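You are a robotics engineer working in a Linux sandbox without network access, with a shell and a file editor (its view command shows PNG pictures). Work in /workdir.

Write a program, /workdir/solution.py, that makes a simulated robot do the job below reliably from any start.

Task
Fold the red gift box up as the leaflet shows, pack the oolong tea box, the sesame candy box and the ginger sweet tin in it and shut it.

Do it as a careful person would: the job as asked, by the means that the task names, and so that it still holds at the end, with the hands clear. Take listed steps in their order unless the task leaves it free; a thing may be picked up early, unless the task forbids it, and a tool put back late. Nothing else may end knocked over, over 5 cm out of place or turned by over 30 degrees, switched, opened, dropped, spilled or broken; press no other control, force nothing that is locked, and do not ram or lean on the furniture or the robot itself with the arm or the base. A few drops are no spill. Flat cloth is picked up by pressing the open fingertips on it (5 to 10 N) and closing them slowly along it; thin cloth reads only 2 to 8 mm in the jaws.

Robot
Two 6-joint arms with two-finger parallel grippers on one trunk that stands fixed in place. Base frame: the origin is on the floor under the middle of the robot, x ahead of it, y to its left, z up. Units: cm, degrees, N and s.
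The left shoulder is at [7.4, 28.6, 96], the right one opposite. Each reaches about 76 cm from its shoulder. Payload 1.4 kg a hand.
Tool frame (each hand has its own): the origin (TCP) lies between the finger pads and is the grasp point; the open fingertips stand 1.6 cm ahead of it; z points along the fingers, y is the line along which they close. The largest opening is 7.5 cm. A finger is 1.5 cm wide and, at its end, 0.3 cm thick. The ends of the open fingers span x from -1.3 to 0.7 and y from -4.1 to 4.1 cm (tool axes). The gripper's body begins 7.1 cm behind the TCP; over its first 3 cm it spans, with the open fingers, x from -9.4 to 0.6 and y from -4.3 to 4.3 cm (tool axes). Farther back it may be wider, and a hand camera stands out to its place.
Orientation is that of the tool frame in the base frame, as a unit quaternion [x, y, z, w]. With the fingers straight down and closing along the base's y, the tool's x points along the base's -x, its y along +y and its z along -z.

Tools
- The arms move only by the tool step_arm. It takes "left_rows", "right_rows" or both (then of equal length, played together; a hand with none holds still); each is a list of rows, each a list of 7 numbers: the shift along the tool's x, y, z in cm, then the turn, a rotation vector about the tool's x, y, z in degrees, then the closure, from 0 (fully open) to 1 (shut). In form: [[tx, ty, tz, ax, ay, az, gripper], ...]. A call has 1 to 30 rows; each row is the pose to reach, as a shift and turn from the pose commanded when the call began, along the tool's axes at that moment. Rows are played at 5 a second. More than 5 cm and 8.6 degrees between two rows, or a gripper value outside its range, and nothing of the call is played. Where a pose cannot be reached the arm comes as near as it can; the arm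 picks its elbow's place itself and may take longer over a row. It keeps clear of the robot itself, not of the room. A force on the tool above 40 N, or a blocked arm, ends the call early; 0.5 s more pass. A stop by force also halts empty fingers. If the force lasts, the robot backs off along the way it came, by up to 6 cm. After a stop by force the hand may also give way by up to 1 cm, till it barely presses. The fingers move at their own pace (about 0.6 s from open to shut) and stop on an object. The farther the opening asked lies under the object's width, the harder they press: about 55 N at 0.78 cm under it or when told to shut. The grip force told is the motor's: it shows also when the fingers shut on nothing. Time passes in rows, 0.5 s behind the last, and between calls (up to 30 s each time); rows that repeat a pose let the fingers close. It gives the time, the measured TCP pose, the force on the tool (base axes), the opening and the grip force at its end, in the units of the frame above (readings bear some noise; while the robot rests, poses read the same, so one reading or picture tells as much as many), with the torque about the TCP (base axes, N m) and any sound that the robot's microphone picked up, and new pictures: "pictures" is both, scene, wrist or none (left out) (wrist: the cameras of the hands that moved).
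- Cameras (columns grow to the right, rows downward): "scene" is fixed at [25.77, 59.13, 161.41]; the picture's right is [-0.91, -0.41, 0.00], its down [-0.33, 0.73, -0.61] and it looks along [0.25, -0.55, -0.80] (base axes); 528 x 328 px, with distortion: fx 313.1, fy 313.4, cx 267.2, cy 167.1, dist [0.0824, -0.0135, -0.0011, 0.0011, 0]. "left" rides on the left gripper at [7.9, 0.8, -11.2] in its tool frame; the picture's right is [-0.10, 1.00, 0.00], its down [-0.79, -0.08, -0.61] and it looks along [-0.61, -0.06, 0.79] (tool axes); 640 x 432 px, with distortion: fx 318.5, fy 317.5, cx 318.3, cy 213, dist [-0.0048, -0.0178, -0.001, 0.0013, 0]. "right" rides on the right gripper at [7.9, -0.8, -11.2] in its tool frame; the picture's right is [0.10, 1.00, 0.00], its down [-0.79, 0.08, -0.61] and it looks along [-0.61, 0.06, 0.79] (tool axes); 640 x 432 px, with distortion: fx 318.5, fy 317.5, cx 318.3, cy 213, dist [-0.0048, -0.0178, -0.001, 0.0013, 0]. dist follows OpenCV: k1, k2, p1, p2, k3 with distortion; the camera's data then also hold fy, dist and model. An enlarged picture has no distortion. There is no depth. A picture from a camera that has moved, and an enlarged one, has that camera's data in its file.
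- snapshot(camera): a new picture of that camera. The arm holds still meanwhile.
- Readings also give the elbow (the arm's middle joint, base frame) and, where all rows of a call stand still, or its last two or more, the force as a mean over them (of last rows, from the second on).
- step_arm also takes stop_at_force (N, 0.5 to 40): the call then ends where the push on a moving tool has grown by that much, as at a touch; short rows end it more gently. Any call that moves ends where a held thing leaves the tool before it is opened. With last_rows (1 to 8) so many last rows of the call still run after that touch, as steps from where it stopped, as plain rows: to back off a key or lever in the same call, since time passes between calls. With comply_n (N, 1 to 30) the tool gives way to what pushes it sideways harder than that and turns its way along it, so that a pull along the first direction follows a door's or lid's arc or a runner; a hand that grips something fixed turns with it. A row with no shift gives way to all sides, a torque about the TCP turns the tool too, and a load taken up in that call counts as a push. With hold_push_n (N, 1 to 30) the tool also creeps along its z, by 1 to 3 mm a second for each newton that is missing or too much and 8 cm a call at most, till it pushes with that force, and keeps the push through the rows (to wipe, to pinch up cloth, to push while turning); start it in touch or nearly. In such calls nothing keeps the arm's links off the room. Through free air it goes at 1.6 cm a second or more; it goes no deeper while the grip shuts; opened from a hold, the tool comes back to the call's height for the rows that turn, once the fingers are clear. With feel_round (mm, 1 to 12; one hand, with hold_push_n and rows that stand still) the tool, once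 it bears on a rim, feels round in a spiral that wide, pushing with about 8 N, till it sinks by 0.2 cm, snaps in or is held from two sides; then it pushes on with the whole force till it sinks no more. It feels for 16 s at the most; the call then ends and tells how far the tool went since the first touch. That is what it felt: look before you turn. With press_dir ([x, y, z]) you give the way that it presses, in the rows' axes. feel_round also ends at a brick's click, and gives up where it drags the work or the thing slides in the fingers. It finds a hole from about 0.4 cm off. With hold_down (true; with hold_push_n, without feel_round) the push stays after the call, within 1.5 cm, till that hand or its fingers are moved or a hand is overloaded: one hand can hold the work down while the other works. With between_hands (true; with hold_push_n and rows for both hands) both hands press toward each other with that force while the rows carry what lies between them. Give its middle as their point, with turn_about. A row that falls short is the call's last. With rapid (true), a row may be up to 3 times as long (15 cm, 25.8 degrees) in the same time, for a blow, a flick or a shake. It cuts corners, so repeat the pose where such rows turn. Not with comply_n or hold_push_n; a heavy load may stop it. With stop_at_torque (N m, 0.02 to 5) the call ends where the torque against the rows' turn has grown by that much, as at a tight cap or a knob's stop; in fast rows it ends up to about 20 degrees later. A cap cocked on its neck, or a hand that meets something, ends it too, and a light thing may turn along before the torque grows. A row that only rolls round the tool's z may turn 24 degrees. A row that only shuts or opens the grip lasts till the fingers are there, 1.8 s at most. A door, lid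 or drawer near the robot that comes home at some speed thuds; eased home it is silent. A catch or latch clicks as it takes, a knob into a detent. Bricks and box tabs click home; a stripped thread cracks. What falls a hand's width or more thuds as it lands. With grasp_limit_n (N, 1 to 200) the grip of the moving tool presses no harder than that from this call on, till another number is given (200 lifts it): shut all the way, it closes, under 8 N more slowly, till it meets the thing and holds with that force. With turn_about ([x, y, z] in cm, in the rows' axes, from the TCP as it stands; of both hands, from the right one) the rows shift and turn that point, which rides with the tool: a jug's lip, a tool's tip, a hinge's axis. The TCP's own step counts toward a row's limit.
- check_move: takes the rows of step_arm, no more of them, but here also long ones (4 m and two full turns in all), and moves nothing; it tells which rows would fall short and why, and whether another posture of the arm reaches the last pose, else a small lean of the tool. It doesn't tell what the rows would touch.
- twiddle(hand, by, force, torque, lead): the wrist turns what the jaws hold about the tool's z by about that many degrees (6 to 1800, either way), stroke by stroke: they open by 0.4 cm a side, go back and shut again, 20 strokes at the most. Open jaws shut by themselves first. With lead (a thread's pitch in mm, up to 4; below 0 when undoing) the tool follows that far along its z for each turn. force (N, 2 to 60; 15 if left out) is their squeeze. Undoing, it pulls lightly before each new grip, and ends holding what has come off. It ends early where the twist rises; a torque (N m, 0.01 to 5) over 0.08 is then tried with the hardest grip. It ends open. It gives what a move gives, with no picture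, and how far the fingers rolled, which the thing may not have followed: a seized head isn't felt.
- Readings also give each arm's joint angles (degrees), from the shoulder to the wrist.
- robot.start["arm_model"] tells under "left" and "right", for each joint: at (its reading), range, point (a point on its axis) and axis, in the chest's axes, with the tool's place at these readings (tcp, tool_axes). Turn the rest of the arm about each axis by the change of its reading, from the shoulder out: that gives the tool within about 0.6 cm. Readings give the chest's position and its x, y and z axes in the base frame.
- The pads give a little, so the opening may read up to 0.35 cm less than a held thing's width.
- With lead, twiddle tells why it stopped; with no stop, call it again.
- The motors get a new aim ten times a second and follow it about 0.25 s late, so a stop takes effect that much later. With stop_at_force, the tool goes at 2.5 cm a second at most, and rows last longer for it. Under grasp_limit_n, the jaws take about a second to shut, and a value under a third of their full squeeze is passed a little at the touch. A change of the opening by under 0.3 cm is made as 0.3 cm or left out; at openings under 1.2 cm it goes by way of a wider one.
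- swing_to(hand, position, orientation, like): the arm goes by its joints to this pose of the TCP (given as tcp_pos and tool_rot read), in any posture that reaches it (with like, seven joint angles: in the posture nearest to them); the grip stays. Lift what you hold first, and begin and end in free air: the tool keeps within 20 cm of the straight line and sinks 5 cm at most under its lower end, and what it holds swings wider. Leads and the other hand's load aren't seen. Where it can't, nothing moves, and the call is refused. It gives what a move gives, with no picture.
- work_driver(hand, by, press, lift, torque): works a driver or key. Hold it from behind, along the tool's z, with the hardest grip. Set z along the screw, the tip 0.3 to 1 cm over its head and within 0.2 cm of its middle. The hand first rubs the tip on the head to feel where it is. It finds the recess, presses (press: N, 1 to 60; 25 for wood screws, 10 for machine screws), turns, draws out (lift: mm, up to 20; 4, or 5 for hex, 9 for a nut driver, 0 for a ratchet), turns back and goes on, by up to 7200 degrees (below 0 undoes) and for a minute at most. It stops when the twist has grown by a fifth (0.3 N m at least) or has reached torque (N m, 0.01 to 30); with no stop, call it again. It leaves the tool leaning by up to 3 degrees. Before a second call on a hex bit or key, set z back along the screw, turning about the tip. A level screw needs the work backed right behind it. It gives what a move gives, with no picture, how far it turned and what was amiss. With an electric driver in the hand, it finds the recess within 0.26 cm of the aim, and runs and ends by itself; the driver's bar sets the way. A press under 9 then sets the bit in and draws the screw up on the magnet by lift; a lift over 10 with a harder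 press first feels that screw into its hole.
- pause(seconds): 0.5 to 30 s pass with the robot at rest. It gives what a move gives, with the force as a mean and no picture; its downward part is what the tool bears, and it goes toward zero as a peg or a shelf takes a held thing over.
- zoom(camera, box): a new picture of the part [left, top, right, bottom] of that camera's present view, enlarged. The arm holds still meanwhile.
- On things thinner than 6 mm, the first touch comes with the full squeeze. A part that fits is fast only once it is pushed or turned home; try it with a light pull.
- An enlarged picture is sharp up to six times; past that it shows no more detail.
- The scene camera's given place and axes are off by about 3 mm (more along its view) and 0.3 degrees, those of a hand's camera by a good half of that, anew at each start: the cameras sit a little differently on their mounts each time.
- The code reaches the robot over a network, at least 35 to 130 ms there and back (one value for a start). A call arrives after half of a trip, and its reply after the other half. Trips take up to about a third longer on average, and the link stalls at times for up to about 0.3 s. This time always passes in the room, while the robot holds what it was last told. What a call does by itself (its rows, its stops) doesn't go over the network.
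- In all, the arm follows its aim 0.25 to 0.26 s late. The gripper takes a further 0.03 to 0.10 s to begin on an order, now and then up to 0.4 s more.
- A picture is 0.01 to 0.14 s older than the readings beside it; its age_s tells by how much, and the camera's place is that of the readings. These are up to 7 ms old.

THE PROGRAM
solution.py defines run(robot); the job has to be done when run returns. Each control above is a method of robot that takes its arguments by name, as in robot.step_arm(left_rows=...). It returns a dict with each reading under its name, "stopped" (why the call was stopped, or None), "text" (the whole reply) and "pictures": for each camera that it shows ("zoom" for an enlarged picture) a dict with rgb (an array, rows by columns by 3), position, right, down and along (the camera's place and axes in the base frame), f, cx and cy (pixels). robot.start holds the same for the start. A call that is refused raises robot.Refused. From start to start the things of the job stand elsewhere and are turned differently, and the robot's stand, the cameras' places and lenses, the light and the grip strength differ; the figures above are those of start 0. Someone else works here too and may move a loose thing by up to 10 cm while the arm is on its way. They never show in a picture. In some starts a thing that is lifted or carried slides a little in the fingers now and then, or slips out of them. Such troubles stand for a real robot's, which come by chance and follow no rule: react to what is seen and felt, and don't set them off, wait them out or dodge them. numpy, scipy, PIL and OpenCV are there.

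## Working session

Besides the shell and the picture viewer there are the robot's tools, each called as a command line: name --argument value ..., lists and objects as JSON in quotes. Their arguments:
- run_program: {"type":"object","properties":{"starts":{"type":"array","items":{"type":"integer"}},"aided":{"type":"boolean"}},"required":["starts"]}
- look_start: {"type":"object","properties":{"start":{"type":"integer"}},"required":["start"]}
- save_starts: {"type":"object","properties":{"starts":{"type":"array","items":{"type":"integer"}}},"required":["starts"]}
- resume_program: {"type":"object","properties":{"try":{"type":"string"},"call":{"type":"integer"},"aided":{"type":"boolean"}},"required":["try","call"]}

Start 0 reads:
t: 0.0
left_tcp_pos: [26.57, 6.04, 100.97]
left_tool_rot: [0.002, 1.0, -0.004, -0.001]
left_force: [-0.3, 0.3, 0.7]
left_torque: [0.0, -0.02, 0.02]
left_width: 7.5
left_gripper_force: 0.0
left_joint angles: [43.6, 16.6, 0.0, 78.7, 84.4, 89.6, 43.5]
left_elbow: [12.89, 23.4, 121.3]
right_tcp_pos: [21.93, -50.7, 97.4]
right_tool_rot: [0.001, 1.0, -0.006, -0.001]
right_force: [0.4, 0.5, 0.1]
right_torque: [-0.01, 0.03, -0.01]
right_width: 7.5
right_gripper_force: 0.0
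right_joint angles: [-45.2, 3.6, 0.0, 102.3, 73.7, 90.5, -45.1]
right_elbow: [8.6, -32.62, 122.29]
chest position: [0.01, -0.0, 96.02]
chest axes: [[1.0, 0.0, 0.0], [0.0, 1.0, 0.0], [0.0, 0.0, 1.0]]
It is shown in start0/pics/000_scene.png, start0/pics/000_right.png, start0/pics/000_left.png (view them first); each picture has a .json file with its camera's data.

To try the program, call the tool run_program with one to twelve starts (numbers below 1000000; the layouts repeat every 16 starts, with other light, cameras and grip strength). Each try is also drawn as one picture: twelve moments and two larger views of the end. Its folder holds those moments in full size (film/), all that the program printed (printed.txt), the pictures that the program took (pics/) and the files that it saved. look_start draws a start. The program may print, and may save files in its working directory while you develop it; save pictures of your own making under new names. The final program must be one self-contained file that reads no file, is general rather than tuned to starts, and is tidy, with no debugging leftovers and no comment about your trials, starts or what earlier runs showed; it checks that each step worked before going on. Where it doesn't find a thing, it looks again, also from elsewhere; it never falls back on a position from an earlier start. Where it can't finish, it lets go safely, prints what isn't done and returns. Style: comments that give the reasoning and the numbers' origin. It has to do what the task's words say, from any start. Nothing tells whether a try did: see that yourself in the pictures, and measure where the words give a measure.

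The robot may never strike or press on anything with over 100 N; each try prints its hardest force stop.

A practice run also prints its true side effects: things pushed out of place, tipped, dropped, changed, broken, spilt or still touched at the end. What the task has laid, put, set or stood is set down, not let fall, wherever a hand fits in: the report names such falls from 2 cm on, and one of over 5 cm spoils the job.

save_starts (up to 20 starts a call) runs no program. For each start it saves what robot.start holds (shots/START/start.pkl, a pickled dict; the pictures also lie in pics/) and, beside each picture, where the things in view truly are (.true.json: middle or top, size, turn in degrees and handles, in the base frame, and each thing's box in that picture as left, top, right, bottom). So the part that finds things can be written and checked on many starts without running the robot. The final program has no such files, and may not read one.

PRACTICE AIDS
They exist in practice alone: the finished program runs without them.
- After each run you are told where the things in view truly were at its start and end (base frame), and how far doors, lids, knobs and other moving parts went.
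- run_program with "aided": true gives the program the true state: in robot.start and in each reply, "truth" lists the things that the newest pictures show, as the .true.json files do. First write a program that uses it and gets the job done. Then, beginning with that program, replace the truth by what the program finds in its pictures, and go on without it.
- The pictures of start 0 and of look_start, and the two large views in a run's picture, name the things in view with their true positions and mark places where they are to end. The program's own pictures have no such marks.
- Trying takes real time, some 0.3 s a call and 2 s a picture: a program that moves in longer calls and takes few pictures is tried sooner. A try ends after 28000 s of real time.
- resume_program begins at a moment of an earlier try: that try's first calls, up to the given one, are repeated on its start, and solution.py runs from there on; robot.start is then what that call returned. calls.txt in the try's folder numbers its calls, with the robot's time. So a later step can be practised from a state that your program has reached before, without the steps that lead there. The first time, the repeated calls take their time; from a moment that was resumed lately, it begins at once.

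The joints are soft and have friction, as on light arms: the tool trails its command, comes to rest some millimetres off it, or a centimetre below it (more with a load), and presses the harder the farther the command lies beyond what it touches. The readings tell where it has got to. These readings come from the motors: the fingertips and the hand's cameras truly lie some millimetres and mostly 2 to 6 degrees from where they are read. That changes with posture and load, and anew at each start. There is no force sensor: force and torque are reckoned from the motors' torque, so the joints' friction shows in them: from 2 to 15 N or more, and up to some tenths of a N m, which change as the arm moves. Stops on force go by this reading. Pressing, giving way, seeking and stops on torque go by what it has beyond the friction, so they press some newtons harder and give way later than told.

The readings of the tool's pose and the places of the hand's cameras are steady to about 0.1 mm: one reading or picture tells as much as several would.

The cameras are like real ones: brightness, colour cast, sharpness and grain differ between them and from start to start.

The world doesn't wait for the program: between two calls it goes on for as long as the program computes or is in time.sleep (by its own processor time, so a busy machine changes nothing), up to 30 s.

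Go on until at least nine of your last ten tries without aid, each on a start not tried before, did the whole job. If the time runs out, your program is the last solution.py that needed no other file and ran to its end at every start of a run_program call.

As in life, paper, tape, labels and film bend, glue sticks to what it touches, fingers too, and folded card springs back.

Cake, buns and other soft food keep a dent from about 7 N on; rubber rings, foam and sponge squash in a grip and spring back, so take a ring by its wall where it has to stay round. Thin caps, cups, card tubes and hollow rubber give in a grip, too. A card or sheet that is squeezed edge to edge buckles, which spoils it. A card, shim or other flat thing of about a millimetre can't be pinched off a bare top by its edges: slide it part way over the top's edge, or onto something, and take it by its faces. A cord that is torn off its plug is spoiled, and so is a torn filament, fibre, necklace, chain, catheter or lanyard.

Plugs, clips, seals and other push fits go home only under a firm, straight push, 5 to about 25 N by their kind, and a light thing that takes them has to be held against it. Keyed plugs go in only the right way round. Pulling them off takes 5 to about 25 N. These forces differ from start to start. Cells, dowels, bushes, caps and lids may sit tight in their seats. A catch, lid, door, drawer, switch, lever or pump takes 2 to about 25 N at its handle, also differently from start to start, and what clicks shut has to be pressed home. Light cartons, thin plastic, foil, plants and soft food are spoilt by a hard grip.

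```bash
cd /workdir; ls -laR . | head -50; cat start0/pics/*.json; nproc; free -g; python3 -c "import cv2, numpy, scipy, PIL; print(cv2.__version__, numpy.__version__, scipy.__version__, PIL.__version__)"
```

```text
.:
total 16
drwxr-xr-x  4 agent agent 4096 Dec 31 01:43 .
drwxr-xr-x 22 root  root  4096 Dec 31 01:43 ..
drwxr-xr-x  2 agent agent 4096 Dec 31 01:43 pics
drwxr-xr-x  3 agent agent 4096 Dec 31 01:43 start0

./pics:
total 8
drwxr-xr-x 2 agent agent 4096 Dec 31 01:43 .
drwxr-xr-x 4 agent agent 4096 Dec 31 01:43 ..

./start0:
total 12
drwxr-xr-x 3 agent agent 4096 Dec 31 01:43 .
drwxr-xr-x 4 agent agent 4096 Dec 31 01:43 ..
drwxr-xr-x 2 agent agent 4096 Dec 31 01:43 pics

./start0/pics:
total 1068
drwxr-xr-x 2 agent agent   4096 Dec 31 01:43 .
drwxr-xr-x 3 agent agent   4096 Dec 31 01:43 ..
-rw-r--r-- 1 agent agent    275 Jan  1  1970 000_left.json
-rw-r--r-- 1 agent agent 423973 Jan  1  1970 000_left.png
-rw-r--r-- 1 agent agent    275 Jan  1  1970 000_right.json
-rw-r--r-- 1 agent agent 389085 Jan  1  1970 000_right.png
-rw-r--r-- 1 agent agent    275 Jan  1  1970 000_scene.json
-rw-r--r-- 1 agent agent 256365 Jan  1  1970 000_scene.png
{"position": [18.65, 6.93, 112.32], "right": [0.102, 0.9947, -0.0089], "down": [0.7877, -0.0753, 0.6116], "along": [0.6076, -0.0693, -0.7912], "f": 318.5, "cx": 318.3, "cy": 213.0, "fy": 317.5, "dist": [-0.0048, -0.0178, -0.001, 0.0013, 0], "model": "radial", "age_s": 0.013}{"position": [14.14, -51.31, 108.69], "right": [-0.0947, 0.9954, -0.0123], "down": [0.7888, 0.0827, 0.6092], "along": [0.6074, 0.048, -0.793], "f": 318.5, "cx": 318.3, "cy": 213.0, "fy": 317.5, "dist": [-0.0048, -0.0178, -0.001, 0.0013, 0], "model": "radial", "age_s": 0.041}{"position": [25.77, 59.13, 161.41], "right": [-0.9124, -0.4093, 0.0], "down": [-0.3257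, 0.726, -0.6057], "along": [0.2479, -0.5527, -0.7957], "f": 313.1, "cx": 267.2, "cy": 167.1, "fy": 313.4, "dist": [0.0824, -0.0135, -0.0011, 0.0011, 0], "model": "radial", "age_s": 0.089}2
               total        used        free      shared  buff/cache   available
Mem:               3           0           3           0           0           3
Swap:              0           0           0
4.12.0 2.3.5 1.16.1 12.3.0
```

View /workdir/start0/pics/000_scene.png

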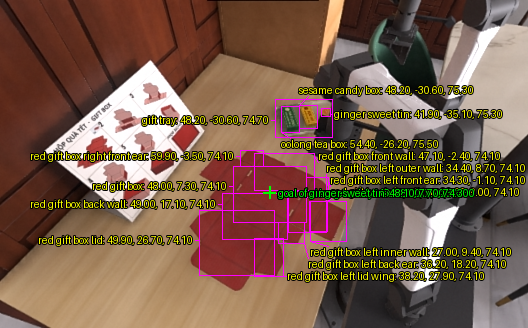

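View /workdir/start0/pics/000_right.png

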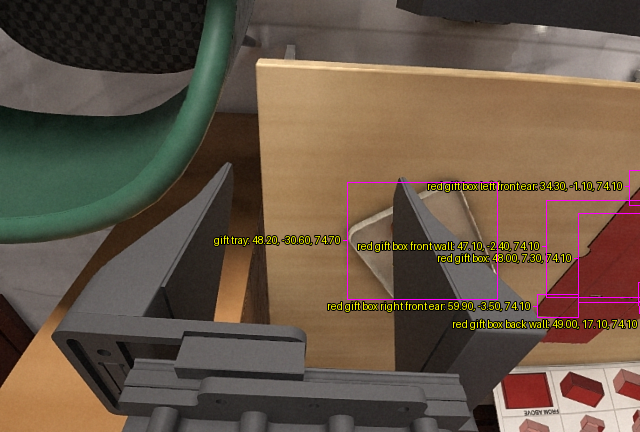

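View /workdir/start0/pics/000_left.png

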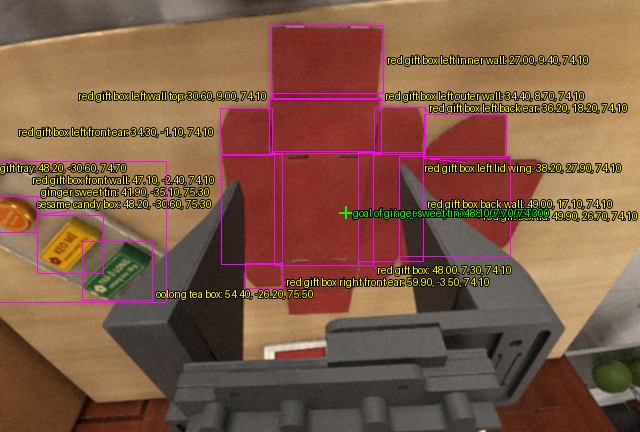

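save_starts --starts '[0,1,2,3,4,5,6,7,8,9,10,11,12,13,14,15]'

```text
shots/0: start.pkl, pics/000_scene.true.json, pics/000_right.true.json, pics/000_left.true.json
shots/1: start.pkl, pics/000_scene.true.json, pics/000_right.true.json, pics/000_left.true.json
shots/2: start.pkl, pics/000_scene.true.json, pics/000_right.true.json, pics/000_left.true.json
shots/3: start.pkl, pics/000_scene.true.json, pics/000_right.true.json, pics/000_left.true.json
shots/4: start.pkl, pics/000_scene.true.json, pics/000_right.true.json, pics/000_left.true.json
shots/5: start.pkl, pics/000_scene.true.json, pics/000_right.true.json, pics/000_left.true.json
shots/6: start.pkl, pics/000_scene.true.json, pics/000_right.true.json, pics/000_left.true.json
shots/7: start.pkl, pics/000_scene.true.json, pics/000_right.true.json, pics/000_left.true.json
shots/8: start.pkl, pics/000_scene.true.json, pics/000_right.true.json, pics/000_left.true.json
shots/9: start.pkl, pics/000_scene.true.json, pics/000_right.true.json, pics/000_left.true.json
shots/10: start.pkl, pics/000_scene.true.json, pics/000_right.true.json, pics/000_left.true.json
shots/11: start.pkl, pics/000_scene.true.json, pics/000_right.true.json, pics/000_left.true.json
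shots/12: start.pkl, pics/000_scene.true.json, pics/000_right.true.json, pics/000_left.true.json
shots/13: start.pkl, pics/000_scene.true.json, pics/000_right.true.json, pics/000_left.true.json
shots/14: start.pkl, pics/000_scene.true.json, pics/000_right.true.json, pics/000_left.true.json
shots/15: start.pkl, pics/000_scene.true.json, pics/000_right.true.json, pics/000_left.true.json
```

```bash
cd /workdir; ls -R shots | head -30; cat shots/0/pics/*scene*.true.json
```

```text
shots:
0
1
10
11
12
13
14
15
2
3
4
5
6
7
8
9

shots/0:
pics
start.pkl

shots/0/pics:
000_left.json
000_left.png
000_left.true.json
000_right.json
000_right.png
000_right.true.json
000_scene.json
{"time_s": 0.0, "things": [{"name": "red gift box", "centre": [48.0, 7.3, 74.1], "size": [20.6, 12.8, 0.3], "yaw": -5.0, "tilt": 0, "foot_top_z": [74.0, 74.3], "box": [233, 166, 306, 222]}, {"name": "oolong tea box", "centre": [54.4, -26.2, 75.5], "size": [11.5, 4.6, 2.2], "yaw": 125.0, "tilt": 0, "foot_top_z": [74.4, 76.6], "box": [281, 106, 299, 132]}, {"name": "red gift box inside", "top": [48.1, 7.7, 74.3], "size": [16.2, 10.1], "yaw": -5.0}, {"name": "sesame candy box", "centre": [48.2, -30.6, 75.3], "size": [10.0, 4.4, 1.8], "yaw": 125.0, "tilt": 0, "foot_top_z": [74.4, 76.2], "box": [299, 105, 317, 128]}, {"name": "ginger sweet tin", "centre": [41.9, -35.1, 75.3], "size": [5.0, 5.0, 1.8], "yaw": 125.0, "tilt": 0, "foot_top_z": [74.4, 76.2], "box": [321, 108, 330, 116]}, {"name": "red gift box left inner wall", "centre": [27.0, 9.4, 74.1], "handles": [[24.4, 9.6, 74.1]], "moves": "turns", "axis": [0.1, 1.0, 0.0], "pivot": [30.3, 9.0, 74.1], "now": 0.0, "shut_open": [90.0, 0.0], "box": [310, 201, 346, 241]}, {"name": "red gift box left wall top", "centre": [30.6, 9.0, 74.1], "moves": "turns", "axis":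 [0.1, 1.0, 0.0], "pivot": [31.0, 9.0, 74.1], "now": 0.0, "shut_open": [90.0, 0.0], "box": [309, 201, 327, 231]}, {"name": "red gift box left outer wall", "centre": [34.4, 8.7, 74.1], "moves": "turns", "axis": [0.1, 1.0, 0.0], "pivot": [37.8, 8.3, 74.1], "now": 0.0, "shut_open": [90.0, 0.0], "box": [288, 191, 326, 232]}, {"name": "red gift box left front ear", "centre": [34.3, -1.1, 74.1], "handles": [[32.0, -0.4, 74.1]], "moves": "turns", "axis": [0.1, 1.0, 0.0], "pivot": [37.2, -1.5, 74.1], "now": -0.0, "shut_open": [90.0, 0.0], "box": [306, 177, 328, 197]}, {"name": "red gift box left back ear", "centre": [36.2, 18.2, 74.1], "handles": [[33.8, 18.0, 74.1]], "moves": "turns", "axis": [0.1, 1.0, 0.0], "pivot": [39.0, 18.1, 74.1], "now": 0.0, "shut_open": [90.0, 0.0], "box": [278, 222, 304, 243]}, {"name": "red gift box front wall", "centre": [47.1, -2.4, 74.1], "moves": "turns", "axis": [-1.0, 0.1, 0.0], "pivot": [47.4, 1.0, 74.1], "now": 0.0, "shut_open": [90.0, 0.0], "box": [254, 153, 314, 190]}, {"name": "red gift box left lid wing", "centre": [38.2, 27.9, 74.1], "handles": [[35.8, 29.5, 74.1]], "moves": "turns", "axis": [0.1, 1.0, 0.0], "pivot": [40.7, 27.4, 74.1], "now": 0.0, "shut_open": [90.0, 0.0], "box": [254, 238, 283, 276]}, {"name": "red gift box back wall", "centre": [49.0, 17.1, 74.1], "moves": "turns", "axis": [1.0, -0.1, 0.0], "pivot": [48.7, 13.7, 74.1], "now": -0.0, "shut_open": [90.0, 0.0], "box": [222, 193, 287, 239]}, {"name": "gift tray", "centre": [48.2, -30.6, 74.7], "size": [16.0, 24.0, 1.4], "yaw": 125.0, "tilt": 0, "foot_top_z": [74.0, 75.4], "box": [275, 99, 332, 137]}, {"name": "red gift box lid", "centre": [49.9, 26.7, 74.1], "moves": "turns", "axis": [1.0, -0.1, 0.0], "pivot": [49.3, 20.5, 74.1], "now": 0.0, "shut_open": [90.0, 0.0], "box":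 [199, 210, 274, 275]}, {"name": "red gift box right front ear", "centre": [59.9, -3.5, 74.1], "handles": [[62.3, -3.3, 74.1]], "moves": "turns", "axis": [-0.1, -1.0, 0.0], "pivot": [57.0, -3.4, 74.1], "now": -0.0, "shut_open": [90.0, 0.0], "box": [240, 150, 263, 166]}]}
```

```bash
cd /workdir; cat > dump.py <<'E'
import json,glob,sys,pickle
s=sys.argv[1]
seen={}
for f in glob.glob(f'shots/{s}/pics/*.true.json'):
    for t in json.load(open(f))['things']:
        t.pop('box',None); seen[t['name']]=t
for k in sorted(seen): print(seen[k])
E
python3 dump.py 0; python3 dump.py 1; python3 -c "
import pickle
d=pickle.load(open('shots/0/start.pkl','rb'))
for k,v in d.items():
    if k=='pictures':
        for c in v: print(c,{a:(b if a!='rgb' else b.shape) for a,b in v[c].items()})
    else: print(k,repr(v))
"
python3 -c "
from PIL import Image
W=Image.new('RGB',(528*4,328*4))
for i in range(16):
    W.paste(Image.open(f'shots/{i}/pics/000_scene.png'),(528*(i%4),328*(i//4)))
W.save('all_scene.png')
"
```

```text
{'name': 'gift tray', 'centre': [48.2, -30.6, 74.7], 'size': [16.0, 24.0, 1.4], 'yaw': 125.0, 'tilt': 0, 'foot_top_z': [74.0, 75.4]}
{'name': 'ginger sweet tin', 'centre': [41.9, -35.1, 75.3], 'size': [5.0, 5.0, 1.8], 'yaw': 125.0, 'tilt': 0, 'foot_top_z': [74.4, 76.2]}
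{'name': 'oolong tea box', 'centre': [54.4, -26.2, 75.5], 'size': [11.5, 4.6, 2.2], 'yaw': 125.0, 'tilt': 0, 'foot_top_z': [74.4, 76.6]}
{'name': 'red gift box', 'centre': [48.0, 7.3, 74.1], 'size': [20.6, 12.8, 0.3], 'yaw': -5.0, 'tilt': 0, 'foot_top_z': [74.0, 74.3]}
{'name': 'red gift box back wall', 'centre': [49.0, 17.1, 74.1], 'moves': 'turns', 'axis': [1.0, -0.1, 0.0], 'pivot': [48.7, 13.7, 74.1], 'now': -0.0, 'shut_open': [90.0, 0.0]}
{'name': 'red gift box front wall', 'centre': [47.1, -2.4, 74.1], 'moves': 'turns', 'axis': [-1.0, 0.1, 0.0], 'pivot': [47.4, 1.0, 74.1], 'now': 0.0, 'shut_open': [90.0, 0.0]}
{'name': 'red gift box inside', 'top': [48.1, 7.7, 74.3], 'size': [16.2, 10.1], 'yaw': -5.0}
{'name': 'red gift box left back ear', 'centre': [36.2, 18.2, 74.1], 'handles': [[33.8, 18.0, 74.1]], 'moves': 'turns', 'axis': [0.1, 1.0, 0.0], 'pivot': [39.0, 18.1, 74.1], 'now': 0.0, 'shut_open': [90.0, 0.0]}
{'name': 'red gift box left front ear', 'centre': [34.3, -1.1, 74.1], 'handles': [[32.0, -0.4, 74.1]], 'moves': 'turns', 'axis': [0.1, 1.0, 0.0], 'pivot': [37.2, -1.5, 74.1], 'now': -0.0, 'shut_open': [90.0, 0.0]}
{'name': 'red gift box left inner wall', 'centre': [27.0, 9.4, 74.1], 'handles': [[24.4, 9.6, 74.1]], 'moves': 'turns', 'axis': [0.1, 1.0, 0.0], 'pivot': [30.3, 9.0, 74.1], 'now': 0.0, 'shut_open': [90.0, 0.0]}
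{'name': 'red gift box left lid wing', 'centre': [38.2, 27.9, 74.1], 'handles': [[35.8, 29.5, 74.1]], 'moves': 'turns', 'axis': [0.1, 1.0, 0.0], 'pivot': [40.7, 27.4, 74.1], 'now': 0.0, 'shut_open': [90.0, 0.0]}
{'name': 'red gift box left outer wall', 'centre': [34.4, 8.7, 74.1], 'moves': 'turns', 'axis': [0.1, 1.0, 0.0], 'pivot': [37.8, 8.3, 74.1], 'now': 0.0, 'shut_open': [90.0, 0.0]}
{'name': 'red gift box left wall top', 'centre': [30.6, 9.0, 74.1], 'moves': 'turns', 'axis': [0.1, 1.0, 0.0], 'pivot': [31.0, 9.0, 74.1], 'now': 0.0, 'shut_open': [90.0, 0.0]}
{'name': 'red gift box lid', 'centre': [49.9, 26.7, 74.1], 'moves': 'turns', 'axis': [1.0, -0.1, 0.0], 'pivot': [49.3, 20.5, 74.1], 'now': 0.0, 'shut_open': [90.0, 0.0]}
{'name': 'red gift box right front ear', 'centre': [59.9, -3.5, 74.1], 'handles': [[62.3, -3.3, 74.1]], 'moves': 'turns', 'axis': [-0.1, -1.0, 0.0], 'pivot': [57.0, -3.4, 74.1], 'now': -0.0, 'shut_open': [90.0, 0.0]}
{'name': 'sesame candy box', 'centre': [48.2, -30.6, 75.3], 'size': [10.0, 4.4, 1.8], 'yaw': 125.0, 'tilt': 0, 'foot_top_z': [74.4, 76.2]}
{'name': 'ginger sweet tin', 'centre': [44.4, -8.7, 75.3], 'size': [5.0, 5.0, 1.8], 'yaw': 18.0, 'tilt': 0, 'foot_top_z': [74.4, 76.2]}
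{'name': 'oolong tea box', 'centre': [49.1, -23.4, 75.5], 'size': [11.5, 4.6, 2.2], 'yaw': 18.0, 'tilt': 0, 'foot_top_z': [74.4, 76.6]}
{'name': 'red gift box', 'centre': [33.3, 17.7, 74.1], 'size': [20.6, 12.8, 0.3], 'yaw': -101.0, 'tilt': 0, 'foot_top_z': [74.0, 74.3]}
{'name': 'red gift box back wall', 'centre': [42.9, 15.8, 74.1], 'moves': 'turns', 'axis': [-0.19, -0.98, 0.0], 'pivot': [39.5, 16.5, 74.1], 'now': -0.0, 'shut_open': [90.0, 0.0]}
{'name': 'red gift box front wall', 'centre': [23.7, 19.6, 74.1], 'moves': 'turns', 'axis': [0.19, 0.98, 0.0], 'pivot': [27.0, 18.9, 74.1], 'now': 0.0, 'shut_open': [90.0, 0.0]}
{'name': 'red gift box inside', 'top': [33.6, 17.6, 74.3], 'size': [16.2, 10.1], 'yaw': -101.0}
{'name': 'red gift box left back ear', 'centre': [45.2, 28.4, 74.1], 'handles': [[45.3, 30.8, 74.1]], 'moves': 'turns', 'axis': [0.98, -0.19, 0.0], 'pivot': [44.9, 25.6, 74.1], 'now': 0.0, 'shut_open': [90.0, 0.0]}
{'name': 'red gift box left front ear', 'centre': [26.3, 32.2, 74.1], 'handles': [[27.1, 34.4, 74.1]], 'moves': 'turns', 'axis': [0.98, -0.19, 0.0], 'pivot': [25.5, 29.4, 74.1], 'now': -0.0, 'shut_open': [90.0, 0.0]}
{'name': 'red gift box left outer wall', 'centre': [35.9, 31.2, 74.1], 'moves': 'turns', 'axis': [0.98, -0.19, 0.0], 'pivot': [35.3, 27.8, 74.1], 'now': 0.0, 'shut_open': [90.0, 0.0]}
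{'name': 'red gift box left wall top', 'centre': [36.6, 34.8, 74.1], 'moves': 'turns', 'axis': [0.98, -0.19, 0.0], 'pivot': [36.6, 34.5, 74.1], 'now': 0.0, 'shut_open': [90.0, 0.0]}
{'name': 'red gift box right back ear', 'centre': [40.3, 3.2, 74.1], 'handles': [[39.4, 1.0, 74.1]], 'moves': 'turns', 'axis': [-0.98, 0.19, 0.0], 'pivot': [41.0, 6.0, 74.1], 'now': 0.0, 'shut_open': [90.0, 0.0]}
{'name': 'red gift box right front ear', 'centre': [21.3, 6.9, 74.1], 'handles': [[21.2, 4.6, 74.1]], 'moves': 'turns', 'axis': [-0.98, 0.19, 0.0], 'pivot': [21.6, 9.8, 74.1], 'now': -0.0, 'shut_open': [90.0, 0.0]}
{'name': 'red gift box right inner wall', 'centre': [29.2, -3.1, 74.1], 'handles': [[28.7, -5.6, 74.1]], 'moves': 'turns', 'axis': [-0.98, 0.19, 0.0], 'pivot': [29.8, 0.2, 74.1], 'now': 0.0, 'shut_open': [90.0, 0.0]}
{'name': 'red gift box right outer wall', 'centre': [30.6, 4.2, 74.1], 'moves': 'turns', 'axis': [-0.98, 0.19, 0.0], 'pivot': [31.3, 7.6, 74.1], 'now': 0.0, 'shut_open': [90.0, 0.0]}
{'name': 'red gift box right wall top', 'centre': [29.9, 0.5, 74.1], 'moves': 'turns', 'axis': [-0.98, 0.19, 0.0], 'pivot': [29.9, 0.9, 74.1], 'now': 0.0, 'shut_open': [90.0, 0.0]}
{'name': 'sesame candy box', 'centre': [46.8, -16.1, 75.3], 'size': [10.0, 4.4, 1.8], 'yaw': 18.0, 'tilt': 0, 'foot_top_z': [74.4, 76.2]}
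stopped None
text 't: 0.0\nleft_tcp_pos: [26.57, 6.04, 100.97]\nleft_tool_rot: [0.002, 1.0, -0.004, -0.001]\nleft_force: [-0.3, 0.3, 0.7]\nleft_torque: [0.0, -0.02, 0.02]\nleft_width: 7.5\nleft_gripper_force: 0.0\nleft_joint angles: [43.6, 16.6, 0.0, 78.7, 84.4, 89.6, 43.5]\nleft_elbow: [12.89, 23.4, 121.3]\nright_tcp_pos: [21.93, -50.7, 97.4]\nright_tool_rot: [0.001, 1.0, -0.006, -0.001]\nright_force: [0.4, 0.5, 0.1]\nright_torque: [-0.01, 0.03, -0.01]\nright_width: 7.5\nright_gripper_force: 0.0\nright_joint angles: [-45.2, 3.6, 0.0, 102.3, 73.7, 90.5, -45.1]\nright_elbow: [8.6, -32.62, 122.29]\nchest position: [0.01, -0.0, 96.02]\nchest axes: [[1.0, 0.0, 0.0], [0.0, 1.0, 0.0], [0.0, 0.0, 1.0]]'
t 0.0
left_tcp_pos [26.57, 6.04, 100.97]
left_tool_rot [0.002, 1.0, -0.004, -0.001]
left_force [-0.3, 0.3, 0.7]
left_torque [0.0, -0.02, 0.02]
left_width 7.5
left_gripper_force 0.0
left_joint angles [43.6, 16.6, 0.0, 78.7, 84.4, 89.6, 43.5]
left_elbow [12.89, 23.4, 121.3]
right_tcp_pos [21.93, -50.7, 97.4]
right_tool_rot [0.001, 1.0, -0.006, -0.001]
right_force [0.4, 0.5, 0.1]
right_torque [-0.01, 0.03, -0.01]
right_width 7.5
right_gripper_force 0.0
right_joint angles [-45.2, 3.6, 0.0, 102.3, 73.7, 90.5, -45.1]
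right_elbow [8.6, -32.62, 122.29]
chest position [0.01, -0.0, 96.02]
chest axes [[1.0, 0.0, 0.0], [0.0, 1.0, 0.0], [0.0, 0.0, 1.0]]
scene {'position': array([ 25.77,  59.13, 161.41]), 'right': array([-0.9124, -0.4093,  0.    ]), 'down': array([-0.3257,  0.726 , -0.6057]), 'along': array([ 0.2479, -0.5527, -0.7957]), 'f': 313.1, 'cx': 267.2, 'cy': 167.1, 'fy': 313.4, 'dist': array([ 0.0824, -0.0135, -0.0011,  0.0011,  0.    ]), 'model': 'radial', 'age_s': 0.089, 'rgb': (328, 528, 3)}
right {'position': array([ 14.14, -51.31, 108.69]), 'right': array([-0.0947,  0.9954, -0.0123]), 'down': array([0.7888, 0.0827, 0.6092]), 'along': array([ 0.6074,  0.048 , -0.793 ]), 'f': 318.5, 'cx': 318.3, 'cy': 213.0, 'fy': 317.5, 'dist': array([-0.0048, -0.0178, -0.001 ,  0.0013,  0.    ]), 'model': 'radial', 'age_s': 0.041, 'rgb': (432, 640, 3)}
left {'position': array([ 18.65,   6.93, 112.32]), 'right': array([ 0.102 ,  0.9947, -0.0089]), 'down': array([ 0.7877, -0.0753,  0.6116]), 'along': array([ 0.6076, -0.0693, -0.7912]), 'f': 318.5, 'cx': 318.3, 'cy': 213.0, 'fy': 317.5, 'dist': array([-0.0048, -0.0178, -0.001 ,  0.0013,  0.    ]), 'model': 'radial', 'age_s': 0.013, 'rgb': (432, 640, 3)}
arm_model {'left': {'at': [43.65, 16.61, 0.0, 78.69, 84.42, 89.61, 43.48], 'range': [[-148.0, 173.0], [-88.0, 118.0], [0.0, 0.0], [2.0, 175.0], [-88.0, 88.0], [2.0, 178.0], [-118.0, 118.0]], 'point': [[6.0, 30.0, -4.09], [7.45, 28.62, 0.0], [7.45, 28.62, 0.0], [12.91, 23.41, 25.3], [30.96, 6.19, 29.01], [33.85, 3.44, 21.63], [30.99, 6.13, 18.08]], 'axis': [[0.0, 0.0, -1.0], [0.6902, 0.7236, 0.0], [0.0, 0.0, 0.0], [0.6902, 0.7236, 0.0], [0.6902, 0.7236, 0.0], [0.7236, -0.6902, 0.0049], [0.0011, 0.0083, 1.0]], 'slides': [False, False, False, False, False, False, False], 'tcp': [26.57, 6.04, 4.98], 'tool_axes':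 [[-1.0, 0.0029, 0.0011], [0.0029, 1.0, -0.0083], [-0.0011, -0.0083, -1.0]]}, 'right': {'at': [-45.22, 3.56, 0.0, 102.3, 73.73, 90.54, -45.15], 'range': [[-148.0, 173.0], [-88.0, 118.0], [0.0, 0.0], [2.0, 175.0], [-88.0, 88.0], [2.0, 178.0], [-118.0, 118.0]], 'point': [[6.0, -30.0, -4.09], [7.41, -31.42, 0.0], [7.41, -31.42, 0.0], [8.57, -32.58, 26.35], [26.32, -50.47, 25.42], [29.14, -53.32, 18.05], [26.35, -50.55, 14.49]], 'axis': [[0.0, 0.0, 1.0], [0.7098, 0.7044, 0.0], [0.0, 0.0, 0.0], [0.7098, 0.7044, 0.0], [0.7098, 0.7044, 0.0], [-0.7044, 0.7098, -0.0071], [-0.0017, -0.0117, -0.9999]], 'slides': [False, False, False, False, False, False, False], 'tcp': [21.93, -50.7, 1.4], 'tool_axes': [[-1.0, 0.0013, 0.0017], [0.0013, 0.9999, -0.0117], [-0.0017, -0.0117, -0.9999]]}}
```

View /workdir/all_scene.png

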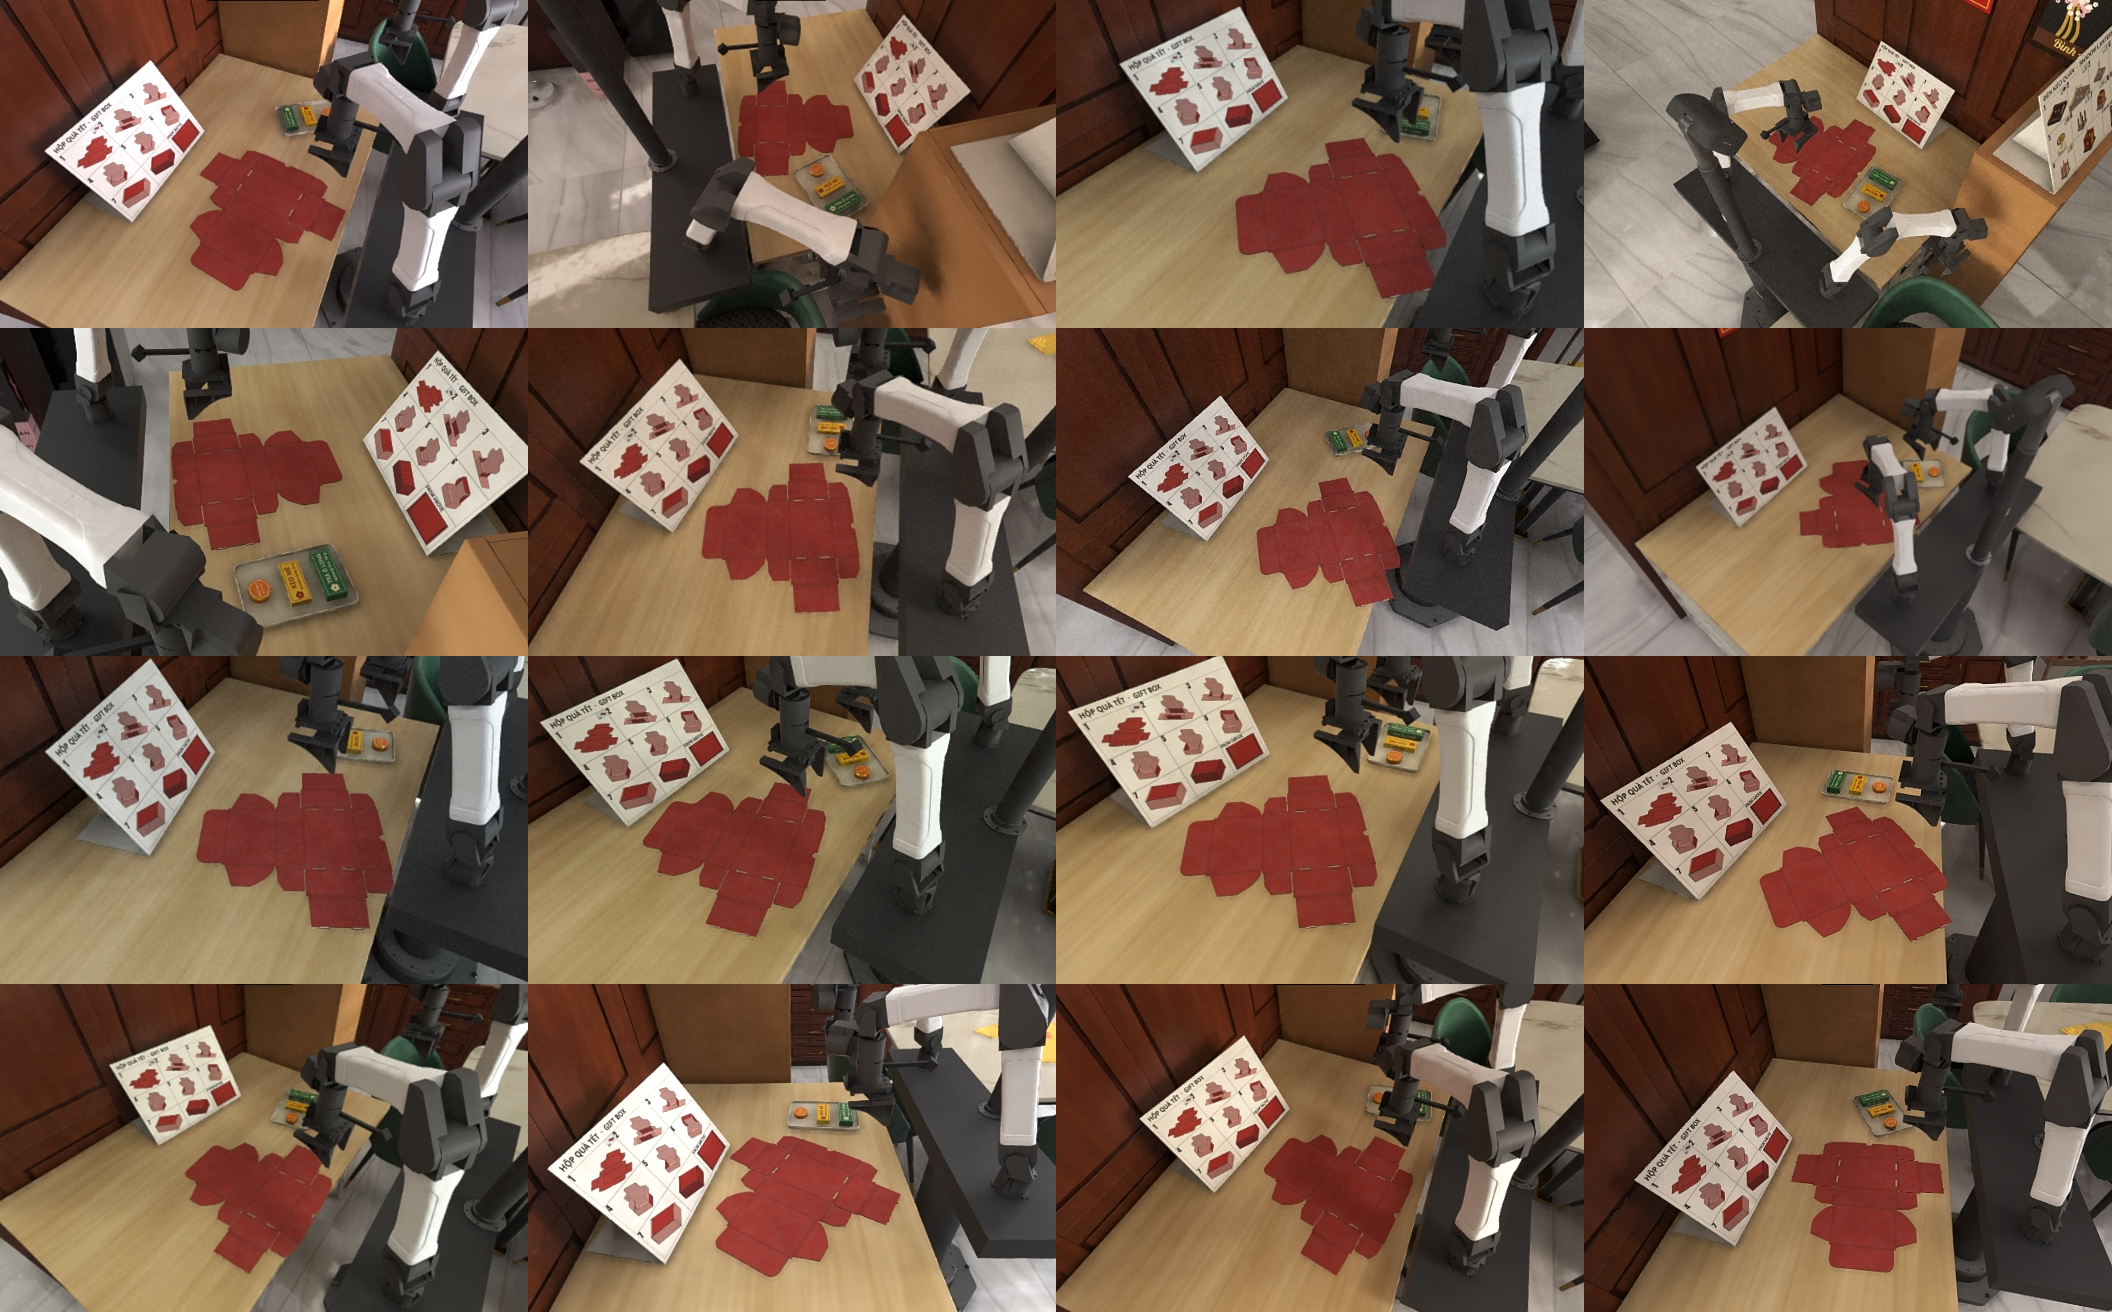

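```bash
cd /workdir; cat > lay.py <<'E'
import json,glob,sys,pickle
for s in range(16):
    seen={}
    for f in glob.glob(f'shots/{s}/pics/*.true.json'):
        for t in json.load(open(f))['things']:
            t.pop('box',None); seen[t['name']]=t
    d=pickle.load(open(f'shots/{s}/start.pkl','rb'))
    b=seen['red gift box']
    tr=seen.get('gift tray',{})
    o=seen.get('oolong tea box',{})
    print(s,b['centre'],b['size'],b['yaw'],'tray',tr.get('centre'),tr.get('yaw'),'oo',o.get('centre'),o.get('size'),o.get('yaw'),'chest',d['chest position'],'cam',d['pictures']['scene']['position'],d['pictures']['scene']['f'],d['left_tcp_pos'],d['right_tcp_pos'], [k for k in seen if 'gift box' not in k and k not in('gift tray','oolong tea box','ginger sweet tin','sesame candy box')])
E
python3 lay.py
cat > solution.py <<'E'
import numpy as np
from PIL import Image
def run(robot):
    r=robot.zoom(camera='scene',box=[10,0,230,180])
    print(r['text'])
    Image.fromarray(r['pictures']['zoom']['rgb']).save('leaf.png')
    for i,b in enumerate([[20,40,110,110],[70,10,160,80],[120,0,210,70],[40,75,130,145],[90,50,180,120],[130,30,220,100],[55,105,145,175],[100,80,190,150],[140,55,230,125]]):
        r=robot.zoom(camera='scene',box=b)
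    r=robot.zoom(camera='scene',box=[110,105,340,285])
    print(robot.start['truth'])
E
```

```text
0 [48.0, 7.3, 74.1] [20.6, 12.8, 0.3] -5.0 tray [48.2, -30.6, 74.7] 125.0 oo [54.4, -26.2, 75.5] [11.5, 4.6, 2.2] 125.0 chest [0.01, -0.0, 96.02] cam [ 25.77  59.13 161.41] 313.1 [26.57, 6.04, 100.97] [21.93, -50.7, 97.4] []
1 [33.3, 17.7, 74.1] [20.6, 12.8, 0.3] -101.0 tray None None oo [49.1, -23.4, 75.5] [11.5, 4.6, 2.2] 18.0 chest [-0.01, 0.01, 96.0] cam [ 22.92 -62.87 166.54] 303.1 [29.56, 15.6, 98.28] [33.23, -51.8, 95.52] []
2 [37.0, 13.0, 74.1] [20.6, 12.8, 0.3] -45.0 tray [42.8, -26.3, 74.7] -164.0 oo [40.7, -19.0, 75.5] [11.5, 4.6, 2.2] -164.0 chest [0.01, 0.0, 96.01] cam [ 12.83  73.25 142.23] 384.2 [32.61, 7.96, 95.35] [31.04, -24.35, 95.33] []
3 [49.9, 13.1, 74.1] [20.6, 12.8, 0.3] 10.0 tray [49.0, -11.1, 74.7] 102.0 oo [56.5, -9.6, 75.5] [11.5, 4.6, 2.2] 102.0 chest [-0.01, -0.0, 95.99] cam [-24.94 -69.99 233.23] 438.8 [29.76, 14.99, 101.9] [33.21, -51.9, 95.35] []
4 [36.2, 15.2, 74.1] [20.6, 12.8, 0.3] -87.0 tray None None oo [56.4, -20.7, 75.5] [11.5, 4.6, 2.2] 97.0 chest [0.01, -0.0, 95.99] cam [ 35.27 -71.89 157.41] 438.8 [30.54, 13.32, 99.03] [24.95, -47.79, 98.16] []
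5 [40.8, 11.5, 74.1] [20.6, 12.8, 0.3] -77.0 tray [39.8, -28.9, 74.7] 5.0 oo [40.5, -36.4, 75.5] [11.5, 4.6, 2.2] 5.0 chest [0.01, -0.01, 96.0] cam [ 37.07  56.04 161.02] 322.3 [27.15, 3.32, 95.29] [27.56, -18.86, 102.05] []
6 [37.0, 29.0, 74.1] [20.6, 12.8, 0.3] -52.0 tray None None oo [58.6, -10.9, 75.5] [11.5, 4.6, 2.2] 132.0 chest [0.01, -0.01, 96.0] cam [ 23.49  78.65 160.23] 282.1 [30.0, 14.74, 97.93] [28.39, -43.21, 100.31] []
7 [42.9, 9.0, 74.1] [20.6, 12.8, 0.3] -133.0 tray [38.8, -25.5, 74.7] 133.0 oo [44.4, -20.3, 75.5] [11.5, 4.6, 2.2] 133.0 chest [0.0, -0.0, 96.0] cam [-21.81  89.66 223.1 ] 438.8 [32.55, 7.73, 95.31] [32.97, -21.63, 95.33] []
8 [33.4, 21.9, 74.1] [20.6, 12.8, 0.3] -66.0 tray [39.2, -17.7, 74.7] 104.0 oo [46.5, -15.9, 75.5] [11.5, 4.6, 2.2] 104.0 chest [0.03, -0.01, 96.0] cam [ 20.09  86.43 146.22] 390.6 [35.22, 17.98, 95.24] [30.59, -13.2, 95.29] []
9 [43.3, 26.1, 74.1] [20.6, 12.8, 0.3] -74.0 tray [39.8, -17.7, 74.7] 48.0 oo [45.5, -22.7, 75.5] [11.5, 4.6, 2.2] 48.0 chest [-0.0, 0.01, 95.99] cam [  5.65  73.14 146.05] 356.6 [34.27, 19.67, 95.21] [31.81, -9.75, 95.27] []
10 [39.4, 20.8, 74.1] [20.6, 12.8, 0.3] -57.0 tray [33.1, -26.5, 74.7] 5.0 oo [33.8, -34.1, 75.5] [11.5, 4.6, 2.2] 5.0 chest [0.01, -0.03, 95.98] cam [  9.77  76.26 142.79] 368.2 [31.35, 11.84, 95.34] [30.57, -13.41, 95.39] []
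11 [44.5, 5.3, 74.1] [20.6, 12.8, 0.3] -53.0 tray [56.1, -29.0, 74.7] 87.0 oo [63.7, -29.4, 75.5] [11.5, 4.6, 2.2] 87.0 chest [-0.01, -0.0, 95.99] cam [ 40.86  70.46 143.64] 336.7 [32.44, 7.58, 95.39] [37.81, -27.84, 95.31] []
12 [44.1, 18.2, 74.1] [20.6, 12.8, 0.3] -86.0 tray None None oo [64.2, -31.3, 75.5] [11.5, 4.6, 2.2] 14.0 chest [0.01, 0.0, 95.98] cam [ 14.43  65.84 152.05] 300.7 [30.56, 13.6, 97.99] [25.4, -47.43, 100.35] []
13 [48.8, 13.0, 74.1] [20.6, 12.8, 0.3] -32.0 tray [42.7, -16.0, 74.7] -95.0 oo [35.1, -15.4, 75.5] [11.5, 4.6, 2.2] -95.0 chest [-0.01, 0.0, 96.0] cam [ 54.02  83.46 143.21] 345.3 [31.17, 11.97, 95.41] [34.43, -19.16, 95.33] []
14 [35.1, 17.5, 74.1] [20.6, 12.8, 0.3] -98.0 tray [34.4, -26.6, 74.7] -78.0 oo [26.9, -28.1, 75.5] [11.5, 4.6, 2.2] -78.0 chest [0.01, 0.0, 95.99] cam [ 27.38  64.27 161.97] 309.0 [26.88, 4.67, 95.3] [34.81, -18.65, 95.23] []
15 [48.7, 10.7, 74.1] [20.6, 12.8, 0.3] 4.0 tray None None oo [50.7, -26.3, 75.5] [11.5, 4.6, 2.2] 30.0 chest [0.01, 0.0, 95.99] cam [ 44.1   71.35 155.29] 301.4 [31.49, 10.92, 98.51] [24.31, -47.79, 100.63] []
```

run_program --starts '[10]' --aided true

```text
start 10: the program ran to its end; ended at 1 s after 11 calls; force stops 0; side effects: none; picture: runs/002_start10/film.png
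truly, at the start (base frame, cm): red gift box middle [39.4, 20.8, 74.1], turned -57.0 degrees; oolong tea box middle [33.8, -34.1, 75.5], turned 5.0 degrees; red gift box inside top [39.7, 21.0, 74.3], turned -57.0 degrees; sesame candy box middle [33.1, -26.5, 75.3], turned 5.0 degrees; ginger sweet tin middle [32.5, -18.8, 75.3], turned 5.0 degrees; red gift box front wall middle [31.2, 15.5, 74.1], turned to 0.0 degrees (shut 90.0, open 0.0); red gift box right front ear middle [38.3, 4.7, 74.1], turned to -0.0 degrees (shut 90.0, open 0.0); gift tray middle [33.1, -26.5, 74.7], turned 5.0 degrees; red gift box right outer wall middle [46.8, 9.3, 74.1], turned to 0.0 degrees (shut 90.0, open 0.0); red gift box left front ear middle [24.2, 26.3, 74.1], turned to -0.0 degrees (shut 90.0, open 0.0); red gift box right wall top middle [48.9, 6.1, 74.1], turned to 0.0 degrees (shut 90.0, open 0.0); red gift box left outer wall middle [31.9, 32.3, 74.1], turned to 0.0 degrees (shut 90.0, open 0.0); red gift box back wall middle [47.6, 26.1, 74.1], turned to -0.0 degrees (shut 90.0, open 0.0); red gift box right inner wall middle [50.9, 3.1, 74.1], turned to 0.0 degrees (shut 90.0, open 0.0); red gift box left wall top middle [29.8, 35.5, 74.1], turned to 0.0 degrees (shut 90.0, open 0.0); red gift box right back ear middle [54.5, 15.3, 74.1], turned to 0.0 degrees (shut 90.0, open 0.0)
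truly, at the end (base frame, cm): red gift box middle [39.4, 20.8, 74.1], turned -57.0 degrees; oolong tea box middle [33.8, -34.1, 75.5], turned 5.0 degrees; red gift box inside top [39.7, 21.0, 74.3], turned -57.0 degrees; sesame candy box middle [33.1, -26.5, 75.3], turned 5.0 degrees; ginger sweet tin middle [32.5, -18.8, 75.3], turned 5.0 degrees; red gift box front wall middle [31.2, 15.5, 74.1], turned to 0.0 degrees (shut 90.0, open 0.0); red gift box right front ear middle [38.3, 4.7, 74.1], turned to -0.0 degrees (shut 90.0, open 0.0); gift tray middle [33.1, -26.5, 74.7], turned 5.0 degrees; red gift box right outer wall middle [46.8, 9.3, 74.1], turned to 0.0 degrees (shut 90.0, open 0.0); red gift box left front ear middle [24.2, 26.3, 74.1], turned to -0.0 degrees (shut 90.0, open 0.0); red gift box right wall top middle [48.9, 6.1, 74.1], turned to 0.0 degrees (shut 90.0, open 0.0); red gift box left outer wall middle [31.9, 32.3, 74.1], turned to 0.0 degrees (shut 90.0, open 0.0); red gift box back wall middle [47.6, 26.1, 74.1], turned to -0.0 degrees (shut 90.0, open 0.0); red gift box right inner wall middle [50.9, 3.1, 74.1], turned to 0.0 degrees (shut 90.0, open 0.0); red gift box left wall top middle [29.8, 35.5, 74.1], turned to 0.0 degrees (shut 90.0, open 0.0); red gift box right back ear middle [54.5, 15.3, 74.1], turned to 0.0 degrees (shut 90.0, open 0.0)
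truly, parts that move: red gift box front wall turns from 90 (shut) to 0 (open) degrees: 0 at the start, 0 to 0 on the way, 0 at the end; red gift box right front ear turns from 90 (shut) to 0 (open) degrees: -0 at the start, -0 to -0 on the way, -0 at the end; red gift box right outer wall turns from 90 (shut) to 0 (open) degrees: 0 at the start, 0 to 0 on the way, 0 at the end; red gift box left front ear turns from 90 (shut) to 0 (open) degrees: -0 at the start, -0 to -0 on the way, -0 at the end; red gift box right wall top turns from 90 (shut) to 0 (open) degrees: 0 at the start, 0 to 0 on the way, 0 at the end; red gift box left outer wall turns from 90 (shut) to 0 (open) degrees: 0 at the start, 0 to 0 on the way, 0 at the end; red gift box back wall turns from 90 (shut) to 0 (open) degrees: -0 at the start, -0 to -0 on the way, -0 at the end; red gift box right inner wall turns from 90 (shut) to 0 (open) degrees: 0 at the start, 0 to 0 on the way, 0 at the end
 0, 'foot_top_z': [74.4, 76.6]}, {'name': 'red gift box inside', 'top': [39.7, 21.0, 74.3], 'size': [16.2, 10.1], 'yaw': -57.0}, {'name': 'sesame candy box', 'centre': [33.1, -26.5, 75.3], 'size': [10.0, 4.4, 1.8], 'yaw': 5.0, 'tilt': 0, 'foot_top_z': [74.4, 76.2]}, {'name': 'ginger sweet tin', 'centre': [32.5, -18.8, 75.3], 'size': [5.0, 5.0, 1.8], 'yaw': 5.0, 'tilt': 0, 'foot_top_z': [74.4, 76.2]}, {'name': 'red gift box front wall', 'centre': [31.2, 15.5, 74.1], 'moves': 'turns', 'axis': [-0.55, 0.84, 0.0], 'pivot': [34.0, 17.3, 74.1], 'now': 0.0, 'shut_open': [90.0, 0.0]}, {'name': 'red gift box right front ear', 'centre': [38.3, 4.7, 74.1], 'handles': [[39.9, 3.0, 74.1]], 'moves': 'turns', 'axis': [-0.84, -0.55, 0.0], 'pivot': [36.5, 7.0, 74.1], 'now': -0.0, 'shut_open': [90.0, 0.0]}, {'name': 'gift tray',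 'centre': [33.1, -26.5, 74.7], 'size': [16.0, 24.0, 1.4], 'yaw': 5.0, 'tilt': 0, 'foot_top_z': [74.0, 75.4]}, {'name': 'red gift box right outer wall', 'centre': [46.8, 9.3, 74.1], 'moves': 'turns', 'axis': [-0.84, -0.55, 0.0], 'pivot': [45.0, 12.1, 74.1], 'now': 0.0, 'shut_open': [90.0, 0.0]}, {'name': 'red gift box left front ear', 'centre': [24.2, 26.3, 74.1], 'handles': [[23.3, 28.5, 74.1]], 'moves': 'turns', 'axis': [0.84, 0.55, 0.0], 'pivot': [25.6, 23.8, 74.1], 'now': -0.0, 'shut_open': [90.0, 0.0]}, {'name': 'red gift box right wall top', 'centre': [48.9, 6.1, 74.1], 'moves': 'turns', 'axis': [-0.84, -0.55, 0.0], 'pivot': [48.7, 6.4, 74.1], 'now': 0.0, 'shut_open': [90.0, 0.0]}, {'name': 'red gift box left outer wall', 'centre': [31.9, 32.3, 74.1], 'moves': 'turns', 'axis': [0.84, 0.55, 0.0], 'pivot': [33.7, 29.5, 74.1], 'now': 0.0, 'shut_open': [90.0, 0.0]}, {'name': 'red gift box back wall', 'centre': [47.6, 26.1, 74.1], 'moves': 'turns', 'axis': [0.55, -0.84, 0.0], 'pivot': [44.7, 24.3, 74.1], 'now': -0.0, 'shut_open': [90.0, 0.0]}, {'name': 'red gift box right inner wall', 'centre': [50.9, 3.1, 74.1], 'handles': [[52.3, 0.9, 74.1]], 'moves': 'turns', 'axis': [-0.84, -0.55, 0.0], 'pivot': [49.1, 5.9, 74.1], 'now': 0.0, 'shut_open': [90.0, 0.0]}, {'name': 'red gift box left wall top', 'centre': [29.8, 35.5, 74.1], 'moves': 'turns', 'axis': [0.84, 0.55, 0.0], 'pivot': [30.0, 35.2, 74.1], 'now': 0.0, 'shut_open': [90.0, 0.0]}, {'name': 'red gift box right back ear', 'centre': [54.5, 15.3, 74.1], 'handles': [[55.4, 13.1, 74.1]], 'moves': 'turns', 'axis': [-0.84, -0.55, 0.0], 'pivot': [53.1, 17.8, 74.1], 'now': 0.0, 'shut_open': [90.0, 0.0]}]
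```

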